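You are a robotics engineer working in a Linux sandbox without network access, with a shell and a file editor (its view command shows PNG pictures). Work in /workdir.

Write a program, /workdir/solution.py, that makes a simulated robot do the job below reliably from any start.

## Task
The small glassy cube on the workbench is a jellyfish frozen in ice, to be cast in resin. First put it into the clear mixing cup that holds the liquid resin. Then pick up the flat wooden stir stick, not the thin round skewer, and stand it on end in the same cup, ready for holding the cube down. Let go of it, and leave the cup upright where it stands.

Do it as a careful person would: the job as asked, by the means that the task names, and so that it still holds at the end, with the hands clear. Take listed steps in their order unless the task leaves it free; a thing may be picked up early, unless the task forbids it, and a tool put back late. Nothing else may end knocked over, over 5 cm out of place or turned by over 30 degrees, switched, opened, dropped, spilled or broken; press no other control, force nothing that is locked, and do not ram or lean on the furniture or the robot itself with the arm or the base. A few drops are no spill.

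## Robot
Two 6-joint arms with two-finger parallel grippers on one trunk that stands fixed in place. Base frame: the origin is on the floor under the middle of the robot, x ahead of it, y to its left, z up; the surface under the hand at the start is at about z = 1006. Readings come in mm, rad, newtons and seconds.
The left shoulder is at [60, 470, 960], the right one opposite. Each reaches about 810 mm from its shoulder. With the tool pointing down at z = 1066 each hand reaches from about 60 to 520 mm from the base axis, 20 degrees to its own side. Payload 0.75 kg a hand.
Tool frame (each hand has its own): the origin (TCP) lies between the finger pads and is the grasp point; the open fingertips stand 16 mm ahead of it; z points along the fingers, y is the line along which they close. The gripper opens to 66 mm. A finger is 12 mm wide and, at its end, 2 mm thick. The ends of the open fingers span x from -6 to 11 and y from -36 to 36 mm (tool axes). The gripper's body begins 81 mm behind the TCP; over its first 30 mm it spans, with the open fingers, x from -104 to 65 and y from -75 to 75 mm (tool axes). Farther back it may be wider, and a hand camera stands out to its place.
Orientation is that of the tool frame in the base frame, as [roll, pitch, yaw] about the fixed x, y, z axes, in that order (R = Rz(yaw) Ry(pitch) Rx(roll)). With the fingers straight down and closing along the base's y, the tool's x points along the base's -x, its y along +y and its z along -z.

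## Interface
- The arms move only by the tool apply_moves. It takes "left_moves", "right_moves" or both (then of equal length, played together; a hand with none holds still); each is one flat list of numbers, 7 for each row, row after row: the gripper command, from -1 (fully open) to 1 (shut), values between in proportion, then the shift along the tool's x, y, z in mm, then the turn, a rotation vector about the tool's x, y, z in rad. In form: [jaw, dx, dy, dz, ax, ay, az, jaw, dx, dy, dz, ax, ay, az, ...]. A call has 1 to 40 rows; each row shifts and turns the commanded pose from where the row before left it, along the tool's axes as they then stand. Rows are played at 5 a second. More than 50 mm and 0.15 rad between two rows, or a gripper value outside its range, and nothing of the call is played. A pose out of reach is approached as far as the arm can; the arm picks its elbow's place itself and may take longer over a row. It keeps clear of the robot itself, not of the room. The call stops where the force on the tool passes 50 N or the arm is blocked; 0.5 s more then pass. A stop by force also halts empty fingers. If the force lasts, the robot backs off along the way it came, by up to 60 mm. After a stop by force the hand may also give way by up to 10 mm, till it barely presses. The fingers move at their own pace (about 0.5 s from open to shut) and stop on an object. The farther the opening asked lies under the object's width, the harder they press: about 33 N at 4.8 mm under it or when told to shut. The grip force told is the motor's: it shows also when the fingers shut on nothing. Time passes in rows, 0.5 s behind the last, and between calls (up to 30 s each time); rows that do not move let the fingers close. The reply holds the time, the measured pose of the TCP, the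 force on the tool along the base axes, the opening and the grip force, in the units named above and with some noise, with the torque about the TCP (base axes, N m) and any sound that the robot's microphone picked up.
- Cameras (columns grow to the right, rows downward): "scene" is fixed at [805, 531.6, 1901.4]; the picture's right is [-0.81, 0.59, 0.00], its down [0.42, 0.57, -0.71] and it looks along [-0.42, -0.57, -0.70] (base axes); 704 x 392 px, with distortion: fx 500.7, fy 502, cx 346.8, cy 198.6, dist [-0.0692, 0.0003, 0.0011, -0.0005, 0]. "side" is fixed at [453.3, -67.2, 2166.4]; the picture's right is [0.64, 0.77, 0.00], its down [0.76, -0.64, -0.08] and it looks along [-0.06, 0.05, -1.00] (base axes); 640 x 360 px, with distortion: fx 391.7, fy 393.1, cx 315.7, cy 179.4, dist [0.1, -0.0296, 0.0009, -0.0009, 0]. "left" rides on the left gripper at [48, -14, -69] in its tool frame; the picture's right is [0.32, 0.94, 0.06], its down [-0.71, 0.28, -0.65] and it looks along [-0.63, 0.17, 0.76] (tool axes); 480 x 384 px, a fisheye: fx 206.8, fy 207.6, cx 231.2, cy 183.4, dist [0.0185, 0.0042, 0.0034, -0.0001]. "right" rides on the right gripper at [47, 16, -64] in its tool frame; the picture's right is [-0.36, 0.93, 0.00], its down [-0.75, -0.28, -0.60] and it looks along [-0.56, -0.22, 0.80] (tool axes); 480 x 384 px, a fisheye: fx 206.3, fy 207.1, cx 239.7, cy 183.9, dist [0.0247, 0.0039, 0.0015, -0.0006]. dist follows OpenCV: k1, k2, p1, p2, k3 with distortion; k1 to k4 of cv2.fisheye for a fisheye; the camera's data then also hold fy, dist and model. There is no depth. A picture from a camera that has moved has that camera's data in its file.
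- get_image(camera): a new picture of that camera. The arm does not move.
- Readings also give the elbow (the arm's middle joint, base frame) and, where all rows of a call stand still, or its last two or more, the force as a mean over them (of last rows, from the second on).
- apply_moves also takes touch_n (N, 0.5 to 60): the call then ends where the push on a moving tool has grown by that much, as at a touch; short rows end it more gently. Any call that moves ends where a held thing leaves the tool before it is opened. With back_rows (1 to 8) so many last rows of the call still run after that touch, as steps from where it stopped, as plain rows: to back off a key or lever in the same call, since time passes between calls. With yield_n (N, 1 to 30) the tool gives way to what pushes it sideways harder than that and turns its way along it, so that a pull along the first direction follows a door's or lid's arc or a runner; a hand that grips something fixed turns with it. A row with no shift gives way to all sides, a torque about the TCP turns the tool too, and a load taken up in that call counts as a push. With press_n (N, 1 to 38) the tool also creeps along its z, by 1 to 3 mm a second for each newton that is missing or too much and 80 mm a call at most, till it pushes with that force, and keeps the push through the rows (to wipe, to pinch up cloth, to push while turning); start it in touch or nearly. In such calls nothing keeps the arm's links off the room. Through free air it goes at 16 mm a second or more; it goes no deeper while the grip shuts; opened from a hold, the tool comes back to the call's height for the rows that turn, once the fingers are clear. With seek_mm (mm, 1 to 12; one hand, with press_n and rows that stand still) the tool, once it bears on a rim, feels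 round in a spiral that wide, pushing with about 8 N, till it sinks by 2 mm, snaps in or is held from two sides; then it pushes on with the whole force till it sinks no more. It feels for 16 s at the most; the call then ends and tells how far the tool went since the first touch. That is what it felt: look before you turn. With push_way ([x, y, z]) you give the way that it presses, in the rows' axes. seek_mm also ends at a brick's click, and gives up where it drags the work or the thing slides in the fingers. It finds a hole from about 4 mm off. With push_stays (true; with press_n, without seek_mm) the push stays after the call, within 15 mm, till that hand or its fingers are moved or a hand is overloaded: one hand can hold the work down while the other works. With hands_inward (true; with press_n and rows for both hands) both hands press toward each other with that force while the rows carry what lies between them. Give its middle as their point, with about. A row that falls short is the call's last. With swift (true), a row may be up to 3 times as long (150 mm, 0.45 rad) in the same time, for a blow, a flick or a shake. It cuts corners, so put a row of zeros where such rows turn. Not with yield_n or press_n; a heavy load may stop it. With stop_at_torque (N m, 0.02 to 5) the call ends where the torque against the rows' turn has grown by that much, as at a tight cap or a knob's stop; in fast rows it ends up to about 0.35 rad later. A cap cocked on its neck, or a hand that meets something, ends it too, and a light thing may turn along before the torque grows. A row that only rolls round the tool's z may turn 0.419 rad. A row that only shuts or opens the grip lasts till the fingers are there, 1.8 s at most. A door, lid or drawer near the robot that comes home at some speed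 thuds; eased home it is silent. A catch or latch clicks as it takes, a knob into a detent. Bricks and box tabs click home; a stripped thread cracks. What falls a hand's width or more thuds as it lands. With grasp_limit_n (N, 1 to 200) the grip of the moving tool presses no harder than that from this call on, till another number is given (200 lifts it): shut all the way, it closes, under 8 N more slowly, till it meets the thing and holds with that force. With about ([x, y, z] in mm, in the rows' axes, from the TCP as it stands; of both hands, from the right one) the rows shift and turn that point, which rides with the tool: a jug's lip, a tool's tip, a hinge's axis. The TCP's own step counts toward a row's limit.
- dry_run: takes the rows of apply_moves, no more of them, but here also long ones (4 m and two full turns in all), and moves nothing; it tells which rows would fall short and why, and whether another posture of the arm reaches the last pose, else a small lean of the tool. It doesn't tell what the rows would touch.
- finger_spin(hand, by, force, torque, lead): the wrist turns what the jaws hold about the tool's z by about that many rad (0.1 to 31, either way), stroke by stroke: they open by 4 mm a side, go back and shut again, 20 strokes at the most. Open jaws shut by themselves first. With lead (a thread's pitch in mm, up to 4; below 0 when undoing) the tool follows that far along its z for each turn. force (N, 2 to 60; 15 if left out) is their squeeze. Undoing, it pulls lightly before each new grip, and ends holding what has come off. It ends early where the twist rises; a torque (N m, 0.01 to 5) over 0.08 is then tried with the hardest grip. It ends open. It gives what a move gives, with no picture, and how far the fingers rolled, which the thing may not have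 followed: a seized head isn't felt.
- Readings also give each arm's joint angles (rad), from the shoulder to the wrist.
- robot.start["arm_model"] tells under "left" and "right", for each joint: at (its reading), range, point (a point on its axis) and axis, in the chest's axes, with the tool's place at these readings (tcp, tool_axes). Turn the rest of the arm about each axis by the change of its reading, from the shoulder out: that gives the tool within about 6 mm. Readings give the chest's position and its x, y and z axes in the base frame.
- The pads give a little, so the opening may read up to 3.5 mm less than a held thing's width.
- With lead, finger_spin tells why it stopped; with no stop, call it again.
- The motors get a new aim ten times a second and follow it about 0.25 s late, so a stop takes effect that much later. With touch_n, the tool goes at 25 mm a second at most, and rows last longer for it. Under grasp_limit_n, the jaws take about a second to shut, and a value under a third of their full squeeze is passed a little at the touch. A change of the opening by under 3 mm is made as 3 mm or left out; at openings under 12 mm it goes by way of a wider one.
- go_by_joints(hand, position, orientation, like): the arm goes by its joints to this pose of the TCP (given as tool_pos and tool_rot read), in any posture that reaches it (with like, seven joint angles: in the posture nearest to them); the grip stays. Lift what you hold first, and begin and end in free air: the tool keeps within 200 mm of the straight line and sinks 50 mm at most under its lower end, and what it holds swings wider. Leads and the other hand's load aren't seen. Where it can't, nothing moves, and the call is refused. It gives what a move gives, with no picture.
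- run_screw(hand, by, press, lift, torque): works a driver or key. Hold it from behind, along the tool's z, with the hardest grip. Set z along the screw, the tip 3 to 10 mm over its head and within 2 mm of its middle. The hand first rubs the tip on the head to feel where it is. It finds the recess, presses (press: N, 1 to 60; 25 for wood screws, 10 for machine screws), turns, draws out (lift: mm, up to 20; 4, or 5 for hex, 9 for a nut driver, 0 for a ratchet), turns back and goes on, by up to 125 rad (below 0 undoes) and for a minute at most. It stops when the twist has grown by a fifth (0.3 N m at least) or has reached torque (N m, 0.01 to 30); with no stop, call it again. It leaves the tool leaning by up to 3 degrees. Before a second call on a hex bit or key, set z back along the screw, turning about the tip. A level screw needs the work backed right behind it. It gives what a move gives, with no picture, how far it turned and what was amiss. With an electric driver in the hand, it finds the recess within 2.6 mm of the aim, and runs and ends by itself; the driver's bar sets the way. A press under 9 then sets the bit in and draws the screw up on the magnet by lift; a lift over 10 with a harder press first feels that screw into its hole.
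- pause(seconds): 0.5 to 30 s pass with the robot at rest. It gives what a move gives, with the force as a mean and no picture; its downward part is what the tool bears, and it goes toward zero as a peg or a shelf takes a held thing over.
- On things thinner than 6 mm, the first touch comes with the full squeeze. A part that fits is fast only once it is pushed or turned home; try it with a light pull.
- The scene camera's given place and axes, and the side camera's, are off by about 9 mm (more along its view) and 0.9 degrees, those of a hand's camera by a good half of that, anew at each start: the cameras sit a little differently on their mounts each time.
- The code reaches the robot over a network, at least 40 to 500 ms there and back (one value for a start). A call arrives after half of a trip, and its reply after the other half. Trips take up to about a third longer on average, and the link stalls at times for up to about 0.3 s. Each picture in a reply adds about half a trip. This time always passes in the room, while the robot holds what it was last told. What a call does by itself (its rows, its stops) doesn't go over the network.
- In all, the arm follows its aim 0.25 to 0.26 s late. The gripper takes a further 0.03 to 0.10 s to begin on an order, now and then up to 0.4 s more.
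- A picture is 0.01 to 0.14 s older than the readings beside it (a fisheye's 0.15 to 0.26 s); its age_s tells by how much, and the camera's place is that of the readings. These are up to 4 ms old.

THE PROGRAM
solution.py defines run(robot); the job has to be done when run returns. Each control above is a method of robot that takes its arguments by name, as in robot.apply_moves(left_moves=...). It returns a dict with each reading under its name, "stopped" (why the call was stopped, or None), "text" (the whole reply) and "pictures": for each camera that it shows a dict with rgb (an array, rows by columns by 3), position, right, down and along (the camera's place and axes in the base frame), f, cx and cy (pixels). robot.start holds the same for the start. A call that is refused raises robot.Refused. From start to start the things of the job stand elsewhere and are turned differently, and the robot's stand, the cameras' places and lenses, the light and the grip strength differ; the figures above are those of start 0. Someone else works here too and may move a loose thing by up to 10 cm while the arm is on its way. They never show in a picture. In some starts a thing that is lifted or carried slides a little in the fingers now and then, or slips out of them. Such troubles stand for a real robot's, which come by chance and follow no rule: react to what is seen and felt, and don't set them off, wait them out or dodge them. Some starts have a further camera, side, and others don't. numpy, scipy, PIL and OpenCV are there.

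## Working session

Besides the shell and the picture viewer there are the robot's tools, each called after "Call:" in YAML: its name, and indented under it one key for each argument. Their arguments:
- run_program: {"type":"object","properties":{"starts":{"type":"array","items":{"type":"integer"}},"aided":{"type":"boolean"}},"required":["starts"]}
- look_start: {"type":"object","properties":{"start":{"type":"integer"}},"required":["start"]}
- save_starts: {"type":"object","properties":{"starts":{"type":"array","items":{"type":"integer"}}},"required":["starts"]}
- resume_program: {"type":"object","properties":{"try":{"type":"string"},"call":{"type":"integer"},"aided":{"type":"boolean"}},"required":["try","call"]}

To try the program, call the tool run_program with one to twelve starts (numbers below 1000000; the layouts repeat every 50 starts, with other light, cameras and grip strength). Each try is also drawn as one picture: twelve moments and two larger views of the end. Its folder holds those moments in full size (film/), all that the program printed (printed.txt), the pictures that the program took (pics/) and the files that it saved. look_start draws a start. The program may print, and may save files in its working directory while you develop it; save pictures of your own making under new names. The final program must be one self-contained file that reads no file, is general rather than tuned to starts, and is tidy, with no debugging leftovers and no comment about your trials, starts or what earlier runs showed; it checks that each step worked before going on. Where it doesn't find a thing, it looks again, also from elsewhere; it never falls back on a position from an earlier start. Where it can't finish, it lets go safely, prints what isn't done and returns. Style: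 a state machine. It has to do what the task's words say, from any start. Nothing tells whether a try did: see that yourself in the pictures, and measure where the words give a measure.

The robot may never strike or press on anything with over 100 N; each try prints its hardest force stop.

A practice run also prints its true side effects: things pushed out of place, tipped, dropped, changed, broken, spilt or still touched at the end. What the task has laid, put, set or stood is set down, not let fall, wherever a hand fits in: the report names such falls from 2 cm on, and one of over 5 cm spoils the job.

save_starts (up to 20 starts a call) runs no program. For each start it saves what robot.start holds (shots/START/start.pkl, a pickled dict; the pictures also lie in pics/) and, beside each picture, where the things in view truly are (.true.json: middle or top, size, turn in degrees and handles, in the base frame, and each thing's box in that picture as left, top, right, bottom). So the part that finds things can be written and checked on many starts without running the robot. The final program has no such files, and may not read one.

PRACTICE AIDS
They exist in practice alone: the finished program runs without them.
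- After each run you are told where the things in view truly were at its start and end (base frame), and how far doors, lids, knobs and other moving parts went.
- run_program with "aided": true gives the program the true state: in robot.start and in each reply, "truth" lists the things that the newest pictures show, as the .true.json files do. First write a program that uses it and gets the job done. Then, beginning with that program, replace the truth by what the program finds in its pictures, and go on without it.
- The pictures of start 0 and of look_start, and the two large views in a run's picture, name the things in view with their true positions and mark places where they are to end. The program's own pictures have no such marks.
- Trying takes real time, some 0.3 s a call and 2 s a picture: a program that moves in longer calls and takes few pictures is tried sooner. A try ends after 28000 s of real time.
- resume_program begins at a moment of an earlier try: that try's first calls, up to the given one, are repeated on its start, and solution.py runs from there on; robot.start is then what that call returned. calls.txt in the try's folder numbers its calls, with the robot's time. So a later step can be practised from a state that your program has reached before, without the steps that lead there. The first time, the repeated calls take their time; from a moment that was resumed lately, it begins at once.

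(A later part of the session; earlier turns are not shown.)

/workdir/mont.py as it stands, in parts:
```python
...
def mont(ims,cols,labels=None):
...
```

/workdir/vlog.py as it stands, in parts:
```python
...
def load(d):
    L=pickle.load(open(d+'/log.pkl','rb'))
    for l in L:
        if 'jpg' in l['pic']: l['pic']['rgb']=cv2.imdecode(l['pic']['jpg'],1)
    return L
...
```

```bash
cd /workdir && cat src/t_truth.py src/t_collect.py net.py geo.py mont.py vlog.py
```

```text
TAPER={'cup':.8,'tin':1.}
NAMES={'cube':'jellyfish ice cube','cup':'mixing cup','stick':'stir stick','tin':'stick tin'}
class TruthClutter:
    def __init__(s,sc): s.sc=sc
    def distance(s,P):
        d=np.full(len(P),200.)
        for t in s.sc.others.values():
            l=np.abs((P-t['centre'])@t['R'])-t['half']
            if t['name']=='tongs': l[:,1]+=14
            d=np.minimum(d,np.linalg.norm(np.maximum(l,0),axis=1))
        return d
    def bare(s,P): return P[:,0].min()>s.sc.xmin
class TruthScene:
    def __init__(s,things):
        s.T={};s.others={};s.clutter=TruthClutter(s);s.place={'cube':'bench','stick':'bench'};s.take(things)
        s.bench=s.T['mixing cup']['foot_top_z'][0];s.xmin=min(s.pose(n)[0,3] for n in NAMES if s.found(n))-50
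    def take(s,things):
        for t in things or []:
            if t['name'] in NAMES.values(): s.T[t['name']]=t
            elif 'size' in t: s.others[t['name'],round(t['centre'][0]/30),round(t['centre'][1]/30)]=dict(t,R=turn(np.radians(t['yaw'])*UP),half=np.array(t['size'])/2)
    def found(s,n): return NAMES[n] in s.T
    def size(s,n):
        z=np.array(s.T[NAMES[n]]['size'])
        if n=='cup': z[:2]=z[:2].mean()
        return z
    def pose(s,n):
        t=s.T[NAMES[n]];return frame(t['centre'],turn(np.radians(t['yaw'])*UP))
import pickle,os,time
LOG=[]
class Rec:
    def __init__(s,robot): s.r=robot;s.start=robot.start;s.Refused=robot.Refused;s.last=robot.start;s.truth=robot.start.get('truth')
    def __getattr__(s,n):
        def f(**k):
            r=getattr(s.r,n)(**k);s.truth=r.get('truth')
            if 't' in r: s.last=r
            if n=='get_image':
                c=k['camera'];p=dict(r['pictures'][c]);p['jpg']=cv2.imencode('.jpg',p.pop('rgb'),[cv2.IMWRITE_JPEG_QUALITY,98,cv2.IMWRITE_JPEG_SAMPLING_FACTOR,cv2.IMWRITE_JPEG_SAMPLING_FACTOR_444])[1]
                LOG.append(dict(cam=c,tag=s.tag,pic=p,truth=s.truth,read={k:v for k,v in s.last.items() if k not in('pictures','truth','text','arm_model')}))
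            extra=[l for l in r['text'].split('\n') if not l.startswith(('left_','right_','t:','chest','taken','stops so')) and 'joints allow' not in l]
            if extra: print('  >',extra)
            return r
        return f
class Collect:
    def __init__(s,robot):
        s.robot=Rec(robot);s.arms={n:Arm(s.robot,n) for n in('left','right')};s.scene=TruthScene(robot.start['truth']);s.P=Planner(s.scene,s.arms)
        s.rng=np.random.default_rng();s.shuffle={n:s.rng.random()<p for n,p in(('cube',.3),('stick',.5))}
    def look(s,tag,*cams):
        s.robot.tag=tag;r=s.robot.pause(seconds=.5)
        for a in s.arms.values(): a.take(r)
        for c in cams:
            if c=='fixed': c=s.rng.choice(['scene','side'])
            if c in s.robot.start['pictures']: s.scene.take(s.robot.get_image(camera=str(c))['truth'])
    def pts(s,arm,name=None):
        p=arm.hand_points(66)
        return p if name is None else np.vstack([p,s.P.thing_points(name,s.held)])
    def go(s,arm,pose,name=None): arm.play(s.P.route(arm,pose,s.pts(arm,name)))
    def park(s,arm):
        t=s.scene.pose('cup')[:3,3]+s.rng.normal(0,40,3)+[-40,arm.side*60,0];s.go(arm,s.P.lookout(arm,t))
    def views(s,arm,name,n):
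        t=s.scene.pose(name)[:3,3]
        for i in range(200):
            if n==0: break
            ax=tool_axes(heading_of(t-arm.shoulder)+s.rng.normal(0,.5),s.rng.uniform(0,1))@turn(s.rng.normal(0,.5)*UP)
            pose=frame(t+s.rng.normal(0,25,3)-ax@(arm.camera+s.rng.uniform(220,420)*unit(np.array([-.2,0,1]))),ax)
            if arm.joints_for(pose) is None or transform(pose,s.pts(arm))[:,2].min()<s.P.ceiling()+(90 if s.scene.place['stick']=='cup' else 25): continue
            try: s.go(arm,pose)
            except StepFailed: continue
            s.look('view',arm.name);n-=1
    def measure(s,arm,name):
        c=transform(np.linalg.inv(arm.pose),s.scene.pose(name)[:3,3])
        if name=='stick':
            d=unit(c-[5,0,15]);y=unit(np.cross(d,np.cross([0,1,0],d)));s.held=frame(c,np.array([d,y,np.cross(d,y)]).T);print('   stick pitch',np.degrees(np.arcsin(d[2])).round(1),'yaw',np.degrees(d[1]).round(1),'len',np.linalg.norm(c-[5,0,15]).round(),arm.opening)
        else: s.held[:3,3]=c;print('   cube',c.round(1),arm.opening)
        if arm.opening<10: raise StepFailed('lost')
    def do(s,name):
        sc,P=s.scene,s.P
        try: arm,g=P.choose_grasp(name)
        except StepFailed:
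            arm,f,l=P.stick_sweep();s.arm=arm;s.views(arm,name,2);arm,f,l=P.stick_sweep();arm.jaw=.8
            s.go(arm,P.raised(arm,f,s.pts(arm),P.ceiling()+15));s.look('high',arm.name);print('sweep',sc.T['stir stick'])
            h=P.within_reach(arm,shifted(f,30*UP),FINGERTIP_EDGE);arm.line(h);arm.settle(h,2,8);s.look('low',arm.name)
            arm.touch_down(f);s.look('sweep',arm.name);arm.nudge((l-f)[:3,3],5);s.look('sweep',arm.name);print((arm.pose-l)[:3,3],s.robot.last[arm.name+'_wrist_force'])
            arm.nudge(40*UP+.2*(f-l)[:3,3]);arm.line(P.raised(arm,arm.pose,s.pts(arm),P.ceiling()+25));raise StepFailed('swept')
        s.arm=arm;s.views(arm,name,2);other='left' if arm.name=='right' else 'right'
        for i in range(3):
            arm.jaw=1-2*g.opening/66;s.go(arm,P.raised(arm,g.pose,s.pts(arm),P.ceiling()+15));s.look('high',arm.name,'fixed')
            g0=g;a,g=P.choose_grasp(name)
            if a is not arm: raise StepFailed('other arm')
            if np.abs(g.pose-g0.pose).max()>20: print('moved');continue
            up=np.array([0,0,42 if name=='cube' else 30])
            arm.line(P.within_reach(arm,shifted(g.pose,up+[0,0,45]+s.rng.normal(0,4,3)),margin=0));s.look('mid',arm.name)
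            arm.line(shifted(g.pose,up));arm.settle(shifted(g.pose,up),1.5,8);s.look('low',arm.name)
            g0=g;a,g=P.choose_grasp(name)
            if np.abs(g.pose-g0.pose).max()<5: break
            print('moved');arm.line(P.raised(arm,arm.pose,s.pts(arm),P.ceiling()+15))
        print(name,arm.name,'tilt',np.degrees(np.arccos(-g.pose[2,2])).round())
        if name=='cube': arm.settle(g.pose,2,4)
        else: arm.touch_down(g.pose)
        s.look('at',arm.name);print('  at',(arm.pose-g.pose)[:3,3].round(1),s.robot.last[arm.name+'_wrist_force'])
        pose0=sc.pose(name);t0=s.robot.last['t'];arm.shut();s.look('shut',arm.name);print('  shut',s.robot.last['t']-t0,np.degrees(turn_between(pose0,sc.pose(name))[2]),s.robot.last[arm.name+'_wrist_force']);s.held=np.linalg.inv(g.pose)@sc.pose(name)
        if arm.opening<10: raise StepFailed('missed')
        sc.place[name]=arm.name
        if name=='stick' and sc.found('tin'):
            v=(sc.pose('tin')-g.pose)[:3,3];u=unit((pose0-g.pose)[:3,3]*[1,1,0]);side=np.cross(u,v)[2]
            if abs(side)<75:
                R=turn(-np.sign(side)*.12*UP);tip=transform(g.pose,FINGERTIP);M=frame(tip-R@tip,R);arm.straight(shifted(M@arm.aim,6*UP),3);g=g._replace(pose=M@g.pose)
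        arm.line(shifted(g.pose,50*UP),12);s.look('held',arm.name);s.measure(arm,name)
        arm.line(P.raised(arm,arm.pose,s.pts(arm,name),P.ceiling()+25));s.look('held',arm.name,'fixed');s.measure(arm,name)
        if s.shuffle.pop(name,False):
            for i in range(300):
                R=turn(s.rng.uniform(-1,1)*UP);h=frame(g.pose[:3,3]+s.rng.uniform([-60,-170,0],[100,170,0]),R@g.pose[:3,:3]);tp=h@np.linalg.inv(g.pose)@pose0
                W=P.thing_points(name,tp)
                if arm.joints_for(h,2) is None or W[:,0].min()<sc.xmin or P.gap(np.vstack([W,transform(h,s.pts(arm))]),name)<14 or np.linalg.norm((h-g.pose)[:3,3])<50: continue
                s.go(arm,P.raised(arm,h,s.pts(arm,name),P.ceiling()+20),name);arm.line(shifted(h,30*UP));arm.settle(shifted(h,12*UP),5,4);s.look('held',arm.name);arm.open_to(66 if name=='cube' else 45);raise StepFailed('shuffled')
        d=P.delivery(arm,name,s.held) or P.delivery(arm,name,s.held,0.1)
        if d is None:
            h=P.relay_pose(arm,name,s.held);print('relay')
            if h is None: raise StepFailed('no relay')
            s.go(arm,P.raised(arm,h,s.pts(arm,name),P.ceiling()+20),name);arm.line(shifted(h,20*UP));arm.close_in(shifted(h,-3*UP),5);arm.open_to(66);raise StepFailed('relayed')
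        way=P.route(arm,P.view_of_cup(arm,d.poses[0],s.pts(arm,name)),s.pts(arm,name));k=int(len(way)*s.rng.uniform(.3,.8))
        arm.play(way[:k]);s.look('way',arm.name,*[other,'fixed'][:2*(name=='stick')]);arm.play(way[k:]);s.look('cupview',arm.name,'fixed',other);s.measure(arm,name)
        for i in range(2):
            d=P.delivery(arm,name,s.held,.6) or P.delivery(arm,name,s.held,0) or d
            if i==0: s.go(arm,d.poses[0],name)
            arm.settle(d.poses[0],2,8)
            if i==0: s.look('entry',arm.name,other,'fixed');s.measure(arm,name)
        for i,p in enumerate(d.poses[1:]):
            arm.close_in(p,8)
            if i in(0,2,4):
                s.look('in',*{0:[arm.name],2:['fixed',other],4:[arm.name,'fixed']}[i]);T=sc.T;print('   in',T[NAMES[name]]['tilt'],T[NAMES[name]]['foot_top_z'][0]-sc.bench,(sc.pose('cube')-sc.pose('cup'))[:3,3],T[NAMES['cube']]['tilt'])
        arm.open_to(arm.opening+8 if name=='cube' else 45);sc.place[name]='cup'
        if name=='cube': arm.line(d.poses[0],10)
        else:
            s.look('open',arm.name);arm.nudge(-45*arm.pose[:3,2]+30*UP,10)
        s.look('out',arm.name)
        arm.line(P.raised(arm,arm.pose,s.pts(arm),P.ceiling()+25));arm.jaw=-1
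        if name=='stick': arm.nudge(-80*unit(arm.pose[:3,2]*[1,1,0])+20*UP,25);s.look('out',arm.name);s.park(arm)
        s.views(arm,'cup',2);s.park(arm);s.look('survey','left','right','scene','side')
    def run(s):
        for a in s.arms.values(): s.park(a)
        s.look('survey','left','right','scene','side')
        cup0=s.scene.pose('cup');tin0=s.scene.pose('tin') if s.scene.found('tin') else None
        s.views(s.arms['left'],'cup',1);s.park(s.arms['left'])
        for name in('cube','stick'):
            for i in range(4):
                try: s.arm=None;s.do(name);break
                except StepFailed as e:
                    print('FAILED',name,e);s.scene.place[name]='bench';a=s.arm
                    if a is None: s.views(s.arms['right'],name,3);break
                    a.open_to(66);a.line(s.P.raised(a,a.pose,s.pts(a),s.P.ceiling()+25));s.look('fail',a.name);s.park(a);s.look('survey',a.name,'scene','side');print(s.scene.T[NAMES[name]])
                    if np.linalg.norm((s.scene.pose(name)-s.scene.pose('cup'))[:2,3])<40: s.scene.place[name]='cup';break
        T=s.scene.T;st=T['stir stick']
        print('END stick lean',np.degrees(np.arccos(min(1,(np.diff(st['foot_top_z'])[0]-2)/st['size'][0]))).round(),'foot',st['foot_top_z'][0]-s.scene.bench,'cube',(s.scene.pose('cube')-s.scene.pose('cup'))[:3,3],'tin moved',s.scene.found('tin') and tin0 is not None and (s.scene.pose('tin')-tin0)[:2,3],'cup moved',(s.scene.pose('cup')-cup0)[:2,3])
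def run(robot):
    import sys,traceback
    out=sys.stdout;sys.stdout=open('out.txt','w')
    try: Collect(robot).run()
    except Exception: print(traceback.format_exc())
    finally: pickle.dump(LOG,open('log.pkl','wb'));sys.stdout.close();sys.stdout=out
"""numpy U-Net: forward/backward on one picture."""
import numpy as np,cv2
from numpy.lib.stride_tricks import as_strided
from scipy.linalg.blas import sgemm
CH=("cube","stick","cup","mouth","tin","hidden","low","tall")
WIDTHS=(16,32,48,48,48)
def shapes(W=WIDTHS):
    S=[];c=12
    for w in W: S+=[(c,w),(w,w)];c=w
    S+=[(W[i],W[i-1]) for i in range(len(W)-2,0,-1)]
    return S+[(W[0],W[0]),(W[0],len(CH))]
def init(rng,W=WIDTHS):
    P=[];S=shapes(W)
    for k,(a,b) in enumerate(S):
        g=.5 if(k%2==1 and k<2*len(W)) else .2 if k==len(S)-1 else .8 if k>=2*len(W) else 1
        P+=[(rng.normal(size=(9*a,b))*g*np.sqrt(2/9/a)).astype('f4'),np.zeros(b,'f4')]
    P[-1]-=3.5
    return P
def pad(x):
    h,w,c=x.shape;p=np.zeros((h+3,w+2,c),'f4');p[1:h+1,1:-1]=x;return p.reshape(-1,c)
def conv_p(p,h,w,W,b=None):
    c=p.shape[1];n=h*(w+2);y=np.empty((n,W.shape[-1]),'f4');y[:]=0 if b is None else b;W=W.reshape(9,c,-1)
    step=max(128,900000//(c*W.shape[2]))
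    for s in range(0,n,step):
        e=min(n,s+step);yt=y[s:e].T
        for k in range(9):
            o=k//3*(w+2)+k%3;sgemm(1.,W[k].T,p[s+o:e+o].T,1.,yt,0,0,1)
    return y.reshape(h,w+2,-1)[:,:w]
def conv_b(p,dy,W,need=True):
    h,w,co=dy.shape;c=p.shape[1];q=pad(dy);n=h*(w+2);d=q[w+3:w+3+n];dW=np.zeros((9,c,co),'f4')
    step=max(128,900000//(c*co))
    for s in range(0,n,step):
        e=min(n,s+step);dt=d[s:e].T
        for k in range(9):
            o=k//3*(w+2)+k%3;sgemm(1.,dt,p[s+o:e+o].T,1.,dW[k].T,0,1,1)
    db=np.ones(n,'f4')@d
    dx=conv_p(q,h,w,np.ascontiguousarray(W.reshape(9,c,co)[::-1].transpose(0,2,1))) if need else None
    return dx,dW.reshape(9*c,co),db
def rs(x,f): return cv2.resize(x,None,fx=f,fy=f,interpolation=cv2.INTER_LINEAR)
def up_b(d):
    for _ in range(2):
        e,o=d[0::2],d[1::2];r=.75*(e+o);r[1:]+=.25*o[:-1];r[:-1]+=.25*e[1:];r[0]+=.25*e[0];r[-1]+=.25*o[-1];d=r.transpose(1,0,2)
    return d
def s2d(x):
    h,w,_=x.shape;return x.reshape(h//2,2,w//2,6).transpose(0,2,1,3).reshape(h//2,w//2,12)
def forward(P,x,tape=None):
    k=0;L=(len(P)//2)//3
    def cv(x,relu=True):
        nonlocal k
        p=pad(x);y=conv_p(p,*x.shape[:2],P[2*k],P[2*k+1]);k+=1
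        y=np.maximum(y,0) if relu else np.ascontiguousarray(y)
        if tape is not None: tape.append((p,y>0 if relu else None))
        return y
    x=s2d(x);sk=[]
    for l in range(L):
        x=cv(rs(x,.5) if l else x);x=x+cv(x);sk.append(x)
    for s in sk[-2::-1]: x=cv(rs(x,2)+s)
    return cv(x,False)
def backward(P,tape,d):
    G=[None]*len(P);k=len(tape);L=k//3
    def bk(d):
        nonlocal k
        k-=1;p,m=tape[k]
        dx,G[2*k],G[2*k+1]=conv_b(p,d if m is None else d*m,P[2*k],k>0);return dx
    d=bk(d);sk=[]
    for l in range(L-1): d=bk(d);sk.append(d);d=up_b(d)
    for l in range(L-1,-1,-1):
        d=bk(d+bk(d))
        if l:
            s=np.ascontiguousarray(sk[l-1]);h,w,c=d.shape;s.reshape(h,2,w,2,c)[:]+=(.25*d)[:,None,:,None];d=s
    return G
def level_of(rgb): return max(float(np.percentile(rgb[::4,::4],80)),20.)
def predict(P,rgb):
    h,w,_=rgb.shape;x=np.pad(rgb,((0,-h%32),(0,-w%32),(0,0))).astype('f4')
    z=forward(P,np.log(x/level_of(rgb)+np.float32(.2))*np.float32(1.5))
    return 1/(1+np.exp(-np.clip(z[:h//2,:w//2],-30,30)))
if __name__=='__main__':
    import time
    cv2.setNumThreads(1);rng=np.random.default_rng(0)
    for W in[(16,32,48,48,48),(24,32,48,48,48),(32,32,48,48,48)]:
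        P=init(rng,W);x=rng.normal(size=(256,256,3)).astype('f4');t0=time.time()
        for i in range(20): tp=[];z=forward(P,x,tp)
        t1=time.time();d=rng.normal(size=z.shape).astype('f4')
        for i in range(20): G=backward(P,tp,d)
        print(W,sum(p.size for p in P),(t1-t0)/20,(time.time()-t1)/20,z.std())
    for k in(0,7,16,22):
        v=G[k]/np.linalg.norm(G[k]);e=2e-3;Q=list(P);Q[k]=P[k]+e*v;a=(forward(Q,x)*d).sum(dtype='f8');Q[k]=P[k]-e*v;print(k,(a-(forward(Q,x)*d).sum(dtype='f8'))/2/e,(G[k]*v).sum())
import numpy as np,cv2,json,glob,pickle
from scipy.spatial.transform import Rotation as Rot
from scipy.optimize import least_squares
def rv(v): return Rot.from_rotvec(v).as_matrix()
def Rz(a): return rv([0,0,a])
class Cam:
    def __init__(s,p):
        s.p=np.array(p['position'],float);R=np.array([p['right'],p['down'],p['along']],float).T
        u,_,v=np.linalg.svd(R);s.R=u@v
        s.f=np.array([p['f'],p.get('fy',p['f'])]);s.c=np.array([p['cx'],p['cy']]);s.d=np.array(p.get('dist',np.zeros(5)),float);s.fish=p.get('model')=='fisheye'
        s.h,s.w=p['rgb'].shape[:2]
    def proj(s,X,p=None,R=None):
        p=s.p if p is None else p;R=s.R if R is None else R
        Y=(np.asarray(X,float)-p)@R;d=s.d
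        if s.fish:
            r=np.hypot(Y[...,0],Y[...,1])+1e-9;t=np.arctan2(r,Y[...,2]);t2=np.minimum(t,1.5)**2
            xy=Y[...,:2]*(t*(1+t2*(d[0]+t2*(d[1]+t2*(d[2]+t2*d[3]))))/r)[...,None]
        else:
            xy=Y[...,:2]/np.maximum(Y[...,2:],1);x,y=xy[...,0],xy[...,1];r2=np.minimum(x*x+y*y,1.5);k=1+r2*(d[0]+r2*(d[1]+r2*d[4]))
            xy=np.stack([x*k+2*d[2]*x*y+d[3]*(r2+2*x*x),y*k+d[2]*(r2+2*y*y)+2*d[3]*x*y],-1)
        return xy*s.f+s.c
def boxpts(t):
    a=np.array(t['size'])/2;n=t['name'];c=np.array(t['centre'])
    P=np.array([[i,j,k] for i in(-1,1) for j in(-1,1) for k in(-1,1)])*a
    an=np.linspace(0,2*np.pi,48,endpoint=False);ring=lambda r,z:np.c_[r*np.cos(an),r*np.sin(an),z+0*an]
    if n=='stick tin': P=np.r_[ring(a[0],-a[2]),ring(a[0],a[2])]
    if 'mixing cup' in n: r=a[:2].mean();P=np.r_[ring(r*TAPER,-a[2]),ring(r,a[2])]
    return P@Rz(np.radians(t['yaw'])).T+c
TAPER=.8
def pbox(cam,t,p=None,R=None):
    u=cam.proj(boxpts(t),p,R);return np.r_[u.min(0),u.max(0)]
import cv2,numpy as np,sys,pickle
def mont(ims,cols,labels=None):
    h=max(i.shape[0] for i in ims);w=max(i.shape[1] for i in ims)
    rows=(len(ims)+cols-1)//cols
    M=np.zeros((rows*h,cols*w,3),np.uint8)
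    for k,i in enumerate(ims):
        if i.ndim==2: i=np.dstack([i]*3)
        i=i.copy()
        if labels is not None: cv2.putText(i,str(labels[k]),(3,14),0,0.5,(0,255,255),1)
        M[k//cols*h:k//cols*h+i.shape[0],k%cols*w:k%cols*w+i.shape[1]]=i
    return M
if __name__=='__main__':
    for cam in ['scene','side']:
      for a in range(0,40,8):
        ims=[pickle.load(open(f'shots/{s}/start.pkl','rb'))['pictures'][cam]['rgb'][...,::-1] for s in range(a,a+8)]
        cv2.imwrite(f'v/{cam}{a}.png',mont(ims,2,list(range(a,a+8))))
import sys,pickle,cv2
from mont import mont
def load(d):
    L=pickle.load(open(d+'/log.pkl','rb'))
    for l in L:
        if 'jpg' in l['pic']: l['pic']['rgb']=cv2.imdecode(l['pic']['jpg'],1)
    return L
if __name__=='__main__':
    L=load(sys.argv[1])
    cams=sys.argv[2].split(',')
    I=[(i,l) for i,l in enumerate(L) if l['cam'] in cams or cams==['all']]
    if len(sys.argv)>3: I=I[slice(*[int(x) if x else None for x in sys.argv[3].split(':')])]
    f=float(sys.argv[4]) if len(sys.argv)>4 else .75
    cv2.imwrite('v/log.png',mont([cv2.resize(l['pic']['rgb'][...,::-1],None,fx=f*480/l['pic']['rgb'].shape[1],fy=f*480/l['pic']['rgb'].shape[1],interpolation=cv2.INTER_AREA) for i,l in I],int(3.01/f),[f"{i} {l['tag']}" for i,l in I]))
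```

```bash
cd /workdir && python vlog.py runs/011_start2 right 0:24 0.5 && cp v/log.png v/log_a.png && python vlog.py runs/011_start2 right 24:54 0.5 && cp v/log.png v/log_b.png && ls shots/2 shots/2/pics && cat shots/2/pics/*scene*.true.json | head -80; python -c "
import pickle
L=pickle.load(open('runs/011_start2/log.pkl','rb'))
print(len(L));l=L[10];print(l['cam'],l['tag'],{k:v for k,v in l['pic'].items() if k!='jpg'},l['read'],l['truth'])"
```

```text
shots/2:
pics
start.pkl

shots/2/pics:
000_left.json
000_left.png
000_left.true.json
000_right.json
000_right.png
000_right.true.json
000_scene.json
000_scene.png
000_scene.true.json
000_side.json
000_side.png
000_side.true.json
{"time_s": 0.0, "things": [{"name": "jellyfish ice cube", "centre": [455.0, 163.0, 839.0], "size": [43.0, 43.0, 36.0], "yaw": 94.0, "tilt": 0, "foot_top_z": [821.0, 856.0], "box": [428, 263, 450, 286]}, {"name": "mixing cup", "centre": [569.0, 64.0, 880.0], "size": [90.0, 89.0, 119.0], "yaw": 73.0, "tilt": 0, "foot_top_z": [821.0, 939.0], "box": [381, 256, 426, 325]}, {"name": "stir stick", "centre": [542.0, -205.0, 822.0], "size": [188.0, 21.0, 3.0], "yaw": -101.0, "tilt": 0, "foot_top_z": [821.0, 824.0], "box": [238, 294, 321, 312]}, {"name": "stick tin", "centre": [493.0, -190.0, 872.0], "size": [71.0, 71.0, 103.0], "yaw": -65.0, "tilt": 0, "foot_top_z": [821.0, 924.0], "box": [270, 244, 303, 300]}, {"name": "blue dye bottle cap", "centre": [619.0, 142.0, 904.0], "size": [24.0, 24.0, 13.0], "yaw": -129.0, "tilt": 0, "foot_top_z": [897.0, 911.0], "box": [436, 293, 449, 306]}, {"name": "blue dye bottle", "centre": [619.0, 142.0, 864.0], "size": [33.0, 33.0, 87.0], "yaw": -129.0, "tilt": 0, "foot_top_z": [821.0, 908.0], "box": [431, 303, 450, 335]}]}88
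left low {'position': array([378.8, 139.4, 940.2]), 'right': array([-0.3359,  0.9403, -0.0534]), 'down': array([0.3745, 0.1854, 0.9085]), 'along': array([ 0.8642,  0.2852, -0.4144]), 'f': 216.9, 'cx': 234.4, 'cy': 199.7, 'fy': 217.7, 'dist': array([ 0.0097,  0.0051,  0.0036, -0.    ]), 'model': 'fisheye', 'age_s': 0.227} {'stopped': None, 't': 48.5, 'left_tool_pos': [453.6, 162.6, 899.2], 'left_tool_rot': [-3.14, 0.444, -3.072], 'left_wrist_force': [2.6, -2.5, 6.4], 'left_mean force': [3.31, -2.42, 6.16], 'left_moment': [0.31, 0.32, 0.2], 'left_gripper_width': 66.0, 'left_finger_force': 0.0, 'left_joint angles': [0.792, 0.398, 0.0, 1.635, -0.442, 0.859, 1.112], 'left_elbow': [180.1, 348.0, 1214.1], 'right_tool_pos': [280.3, -353.1, 1150.3], 'right_tool_rot': [3.117, 1.025, -2.131], 'right_wrist_force': [7.7, -0.4, 6.0], 'right_mean force': [7.73, 0.02, 6.74], 'right_moment': [-0.15, 0.09, 0.0], 'right_gripper_width': 66.0, 'right_finger_force': 0.0, 'right_joint angles': [-0.222, -0.75, 0.0, 2.206, 0.979, 1.37, -1.293], 'right_elbow': [-97.0, -435.0, 1220.1], 'chest position': [-0.0, 0.2, 960.0], 'chest axes': [[1.0, 0.0, 0.0], [0.0, 1.0, 0.0], [0.0, 0.0, 1.0]]} [{'name': 'jellyfish ice cube', 'centre': [455.0, 163.0, 839.0], 'size': [43.0, 43.0, 36.0], 'yaw': 94.0, 'tilt': 0, 'foot_top_z': [821.0, 856.0]}, {'name': 'mixing cup', 'centre': [569.0, 64.0, 880.0], 'size': [90.0, 89.0, 119.0], 'yaw': 73.0, 'tilt': 0, 'foot_top_z': [821.0, 939.0]}, {'name': 'stir stick', 'centre': [542.0, -205.0, 822.0], 'size': [188.0, 21.0, 3.0], 'yaw': -101.0, 'tilt': 0, 'foot_top_z': [821.0, 824.0]}, {'name': 'blue dye bottle cap', 'centre': [619.0, 142.0, 904.0], 'size': [24.0, 24.0, 13.0], 'yaw': -129.0, 'tilt': 0, 'foot_top_z': [897.0, 911.0]}, {'name': 'blue dye bottle', 'centre': [619.0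, 142.0, 864.0], 'size': [33.0, 33.0, 87.0], 'yaw': -129.0, 'tilt': 0, 'foot_top_z': [821.0, 908.0]}, {'name': 'spare mixing cup', 'centre': [690.0, 217.0, 878.0], 'size': [90.0, 89.0, 114.0], 'yaw': -76.0, 'tilt': 0, 'foot_top_z': [821.0, 935.0]}, {'name': 'kitchen scale tare button', 'centre': [636.0, 431.0, 839.0], 'handles': [[636.0, 431.0, 840.0]], 'moves': 'slides', 'axis': [0.0, 0.0, -1.0], 'now': -0.0, 'shut_open': [0.0, 2.0]}, {'name': 'stick tin', 'centre': [493.0, -190.0, 872.0], 'size': [71.0, 71.0, 103.0], 'yaw': -65.0, 'tilt': 0, 'foot_top_z': [821.0, 924.0]}, {'name': 'kitchen scale', 'centre': [730.0, 412.0, 829.0], 'size': [160.0, 207.0, 17.0], 'yaw': -134.0, 'tilt': 0, 'foot_top_z': [821.0, 838.0]}, {'name': 'bamboo skewer', 'centre': [678.0, -131.0, 822.0], 'size': [175.0, 2.0, 2.0], 'yaw': 3.0, 'tilt': 0, 'foot_top_z': [821.0, 823.0]}, {'name': 'sanding block', 'centre': [563.0, -344.0, 833.0], 'size': [81.0, 39.0, 24.0], 'yaw': -117.0, 'tilt': 0, 'foot_top_z': [821.0, 844.0]}, {'name': 'sanding block', 'centre': [562.0, -469.0, 833.0], 'size': [81.0, 39.0, 24.0], 'yaw': -136.0, 'tilt': 0, 'foot_top_z': [821.0, 844.0]}]
```

View /workdir/v/log_a.png

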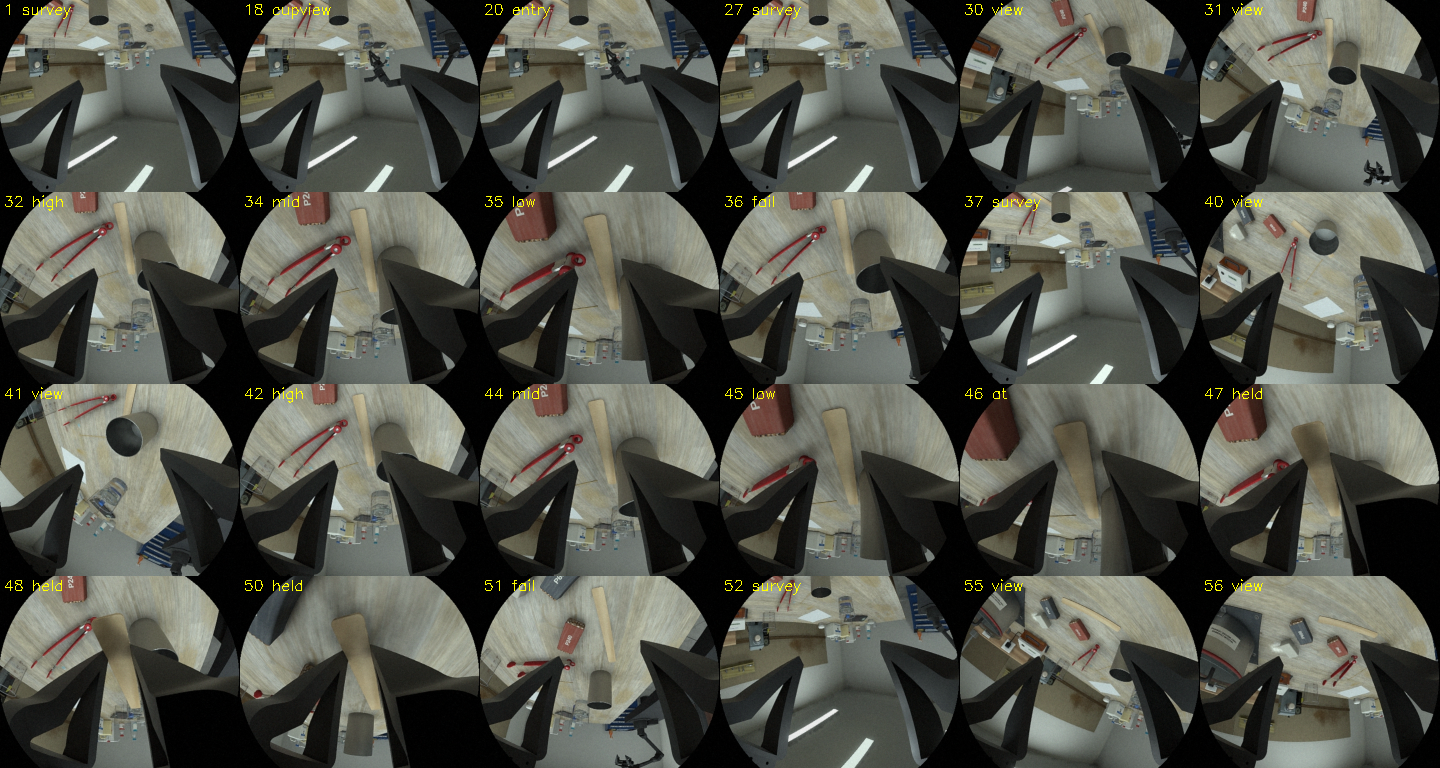

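View /workdir/v/log_b.png

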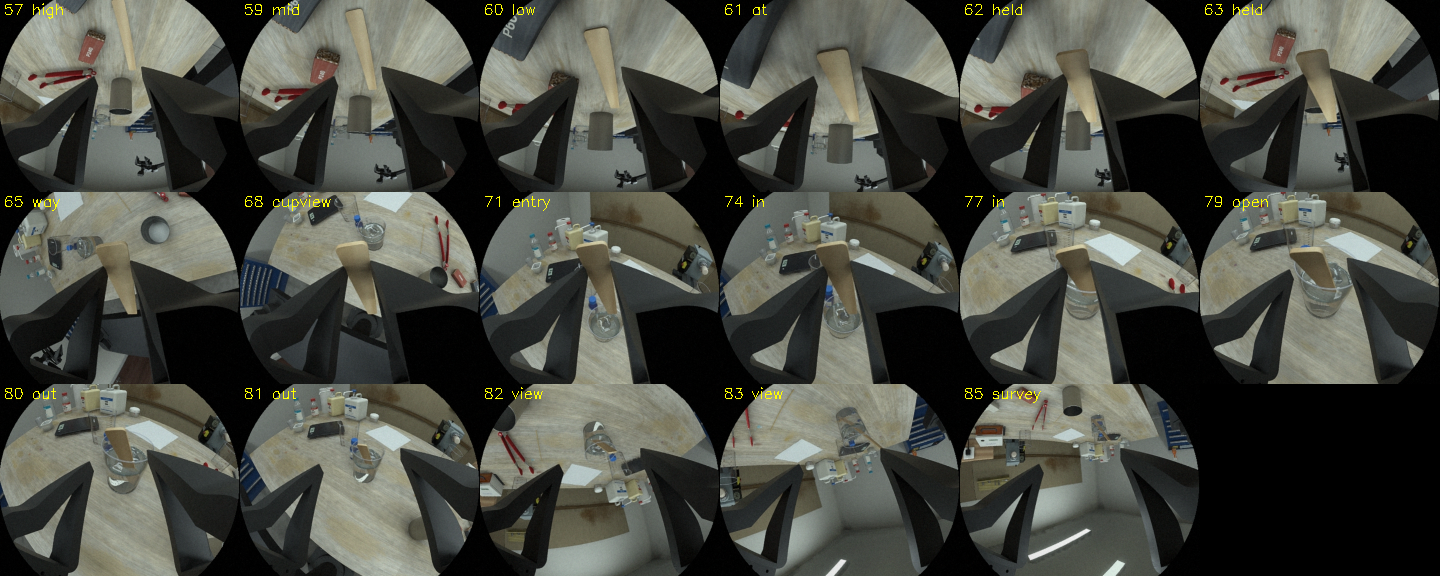

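```bash
cd /workdir && python vlog.py runs/012_start16 scene,side 0:18:3 1.45 && cp v/log.png v/log_a.png && python vlog.py runs/012_start16 left,right 0:24 0.5 && cp v/log.png v/log_b.png
```

```text
(no output)
```

View /workdir/v/log_a.png

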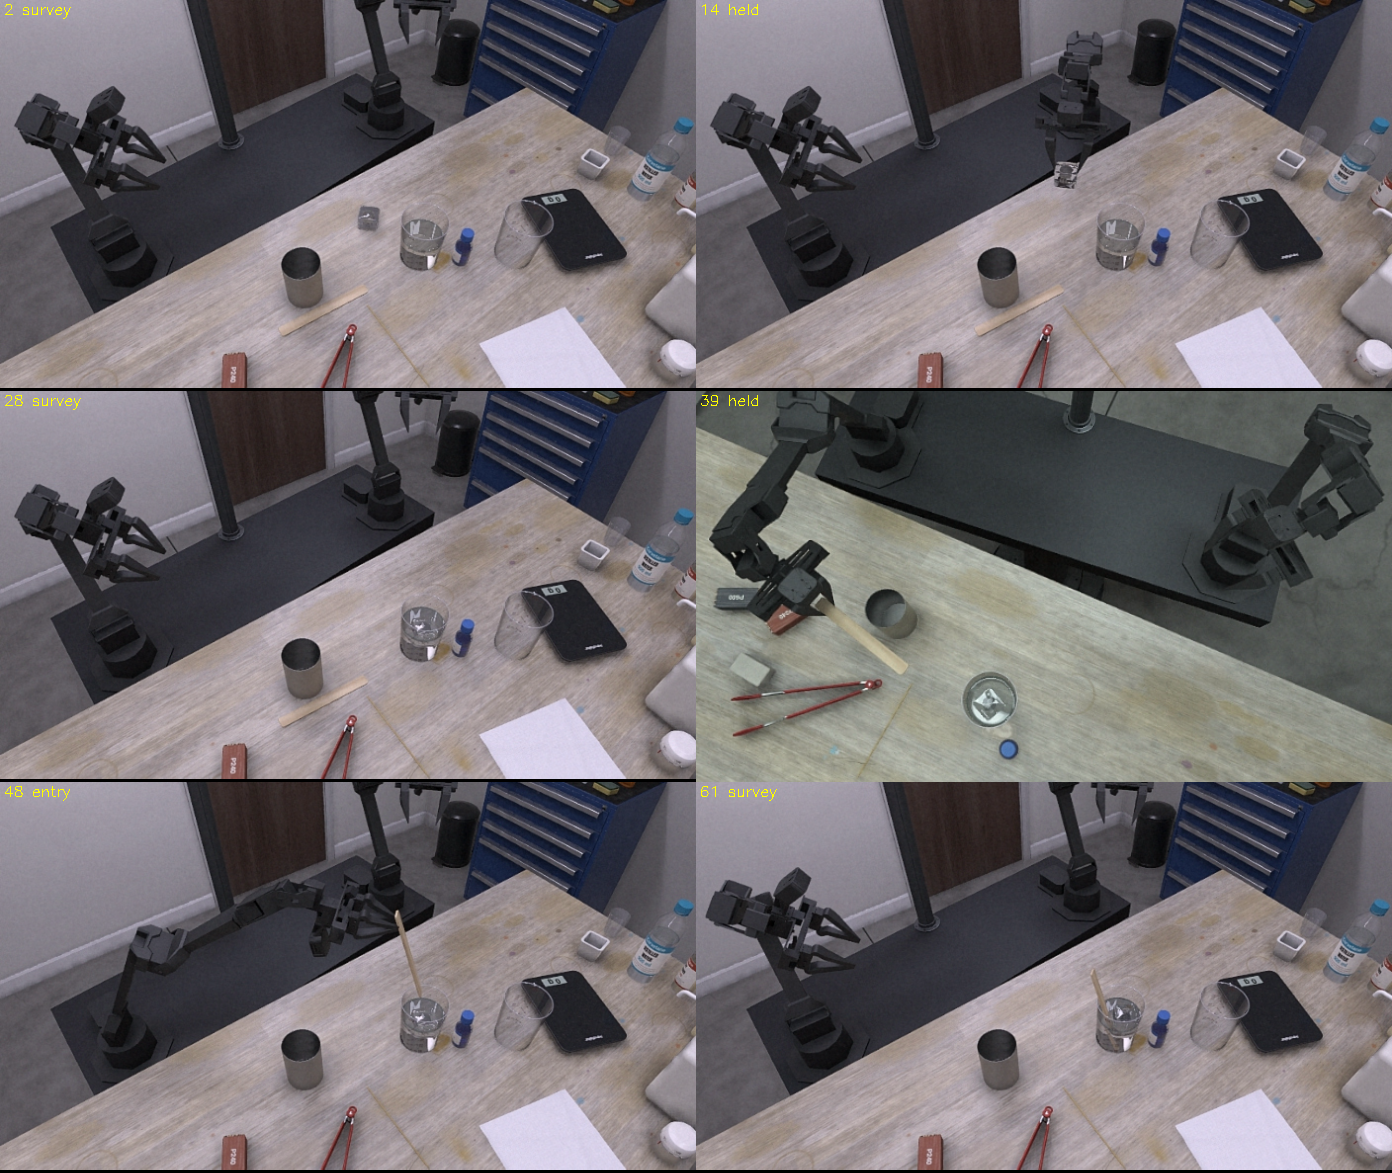

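View /workdir/v/log_b.png

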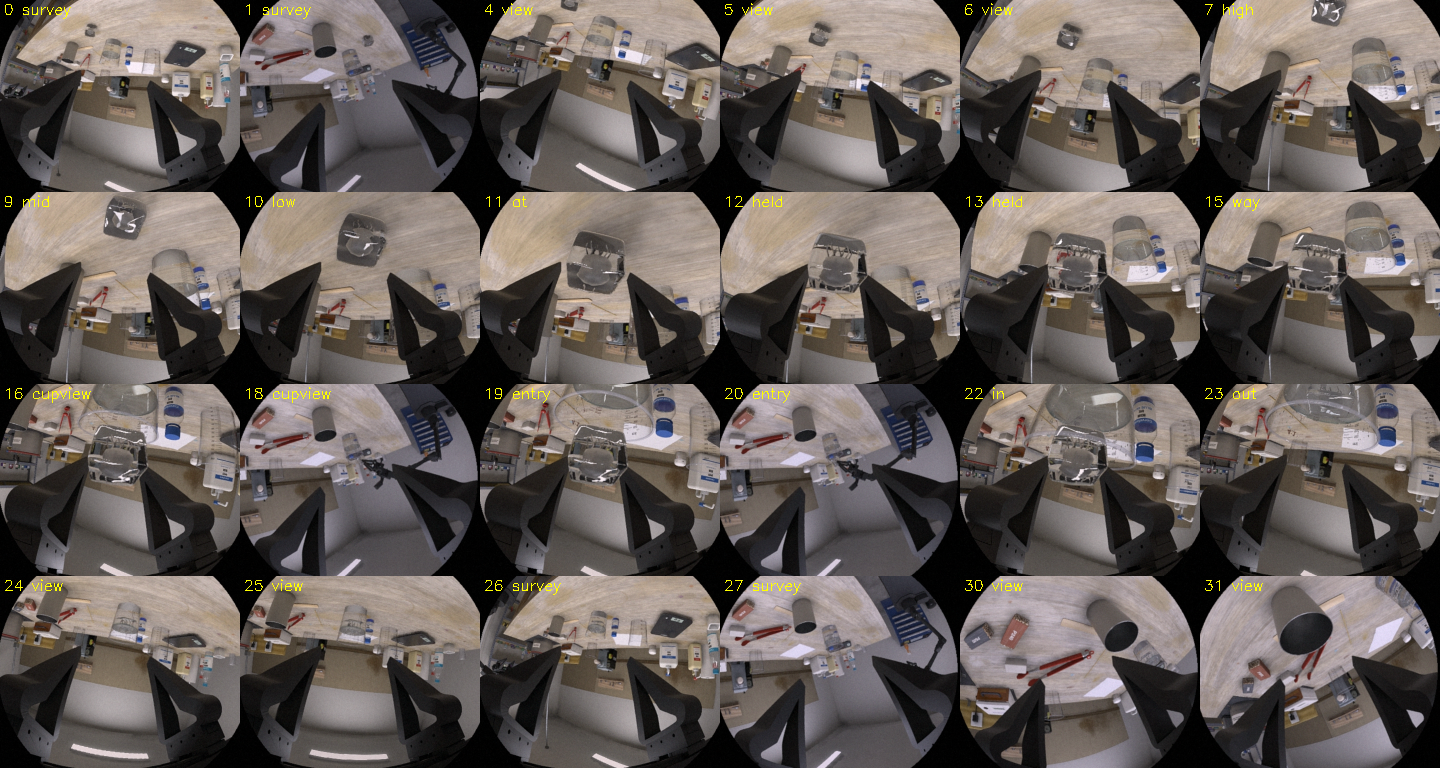

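Call:
save_starts:
  starts: [57,58,61,63,72,73,78,80,82,84,113,85,86,87,88,89,50,51,52,53]

```text
shots/57: start.pkl, pics/000_scene.true.json, pics/000_right.true.json, pics/000_left.true.json, pics/000_side.true.json
shots/58: start.pkl, pics/000_scene.true.json, pics/000_right.true.json, pics/000_left.true.json, pics/000_side.true.json
shots/61: start.pkl, pics/000_scene.true.json, pics/000_right.true.json, pics/000_left.true.json, pics/000_side.true.json
shots/63: start.pkl, pics/000_scene.true.json, pics/000_right.true.json, pics/000_left.true.json, pics/000_side.true.json
shots/72: start.pkl, pics/000_scene.true.json, pics/000_right.true.json, pics/000_left.true.json, pics/000_side.true.json
shots/73: start.pkl, pics/000_scene.true.json, pics/000_right.true.json, pics/000_left.true.json, pics/000_side.true.json
shots/78: start.pkl, pics/000_scene.true.json, pics/000_right.true.json, pics/000_left.true.json, pics/000_side.true.json
shots/80: start.pkl, pics/000_scene.true.json, pics/000_right.true.json, pics/000_left.true.json, pics/000_side.true.json
shots/82: start.pkl, pics/000_scene.true.json, pics/000_right.true.json, pics/000_left.true.json, pics/000_side.true.json
shots/84: start.pkl, pics/000_scene.true.json, pics/000_right.true.json, pics/000_left.true.json, pics/000_side.true.json
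shots/113: start.pkl, pics/000_scene.true.json, pics/000_right.true.json, pics/000_left.true.json, pics/000_side.true.json
shots/85: start.pkl, pics/000_scene.true.json, pics/000_right.true.json, pics/000_left.true.json, pics/000_side.true.json
shots/86: start.pkl, pics/000_scene.true.json, pics/000_right.true.json, pics/000_left.true.json, pics/000_side.true.json
shots/87: start.pkl, pics/000_scene.true.json, pics/000_right.true.json, pics/000_left.true.json, pics/000_side.true.json
shots/88: start.pkl, pics/000_scene.true.json, pics/000_right.true.json, pics/000_left.true.json, pics/000_side.true.json
shots/89: start.pkl, pics/000_scene.true.json, pics/000_right.true.json, pics/000_left.true.json, pics/000_side.true.json
shots/50: start.pkl, pics/000_scene.true.json, pics/000_right.true.json, pics/000_left.true.json, pics/000_side.true.json
shots/51: start.pkl, pics/000_scene.true.json, pics/000_right.true.json, pics/000_left.true.json, pics/000_side.true.json
shots/52: start.pkl, pics/000_scene.true.json, pics/000_right.true.json, pics/000_left.true.json, pics/000_side.true.json
shots/53: start.pkl, pics/000_scene.true.json, pics/000_right.true.json, pics/000_left.true.json, pics/000_side.true.json
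```

```bash
cd /workdir && python - <<'E'
import cv2,numpy as np
from vlog import load
from mont import mont
L=load('runs/012_start16')
print([(i,l['cam'][0],l['tag']) for i,l in enumerate(L)])
g=lambda im:(255*(im/255.)**.6).astype('u1')
cv2.imwrite('v/a.png',mont([cv2.resize(g(L[i]['pic']['rgb'][...,::-1]),None,fx=1.5,fy=1.5,interpolation=cv2.INTER_CUBIC) for i in(11,23,36,38)],2))
E
```

```text
[(0, 'l', 'survey'), (1, 'r', 'survey'), (2, 's', 'survey'), (3, 's', 'survey'), (4, 'l', 'view'), (5, 'l', 'view'), (6, 'l', 'view'), (7, 'l', 'high'), (8, 's', 'high'), (9, 'l', 'mid'), (10, 'l', 'low'), (11, 'l', 'at'), (12, 'l', 'held'), (13, 'l', 'held'), (14, 's', 'held'), (15, 'l', 'way'), (16, 'l', 'cupview'), (17, 's', 'cupview'), (18, 'r', 'cupview'), (19, 'l', 'entry'), (20, 'r', 'entry'), (21, 's', 'entry'), (22, 'l', 'in'), (23, 'l', 'out'), (24, 'l', 'view'), (25, 'l', 'view'), (26, 'l', 'survey'), (27, 'r', 'survey'), (28, 's', 'survey'), (29, 's', 'survey'), (30, 'r', 'view'), (31, 'r', 'view'), (32, 'r', 'high'), (33, 's', 'high'), (34, 'r', 'mid'), (35, 'r', 'low'), (36, 'r', 'at'), (37, 'r', 'held'), (38, 'r', 'held'), (39, 's', 'held'), (40, 'r', 'way'), (41, 'l', 'way'), (42, 's', 'way'), (43, 'r', 'cupview'), (44, 's', 'cupview'), (45, 'l', 'cupview'), (46, 'r', 'entry'), (47, 'l', 'entry'), (48, 's', 'entry'), (49, 'r', 'in'), (50, 's', 'in'), (51, 'l', 'in'), (52, 'r', 'in'), (53, 's', 'in'), (54, 'r', 'open'), (55, 'r', 'out'), (56, 'r', 'out'), (57, 'r', 'view'), (58, 'r', 'view'), (59, 'l', 'survey'), (60, 'r', 'survey'), (61, 's', 'survey'), (62, 's', 'survey')]
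```

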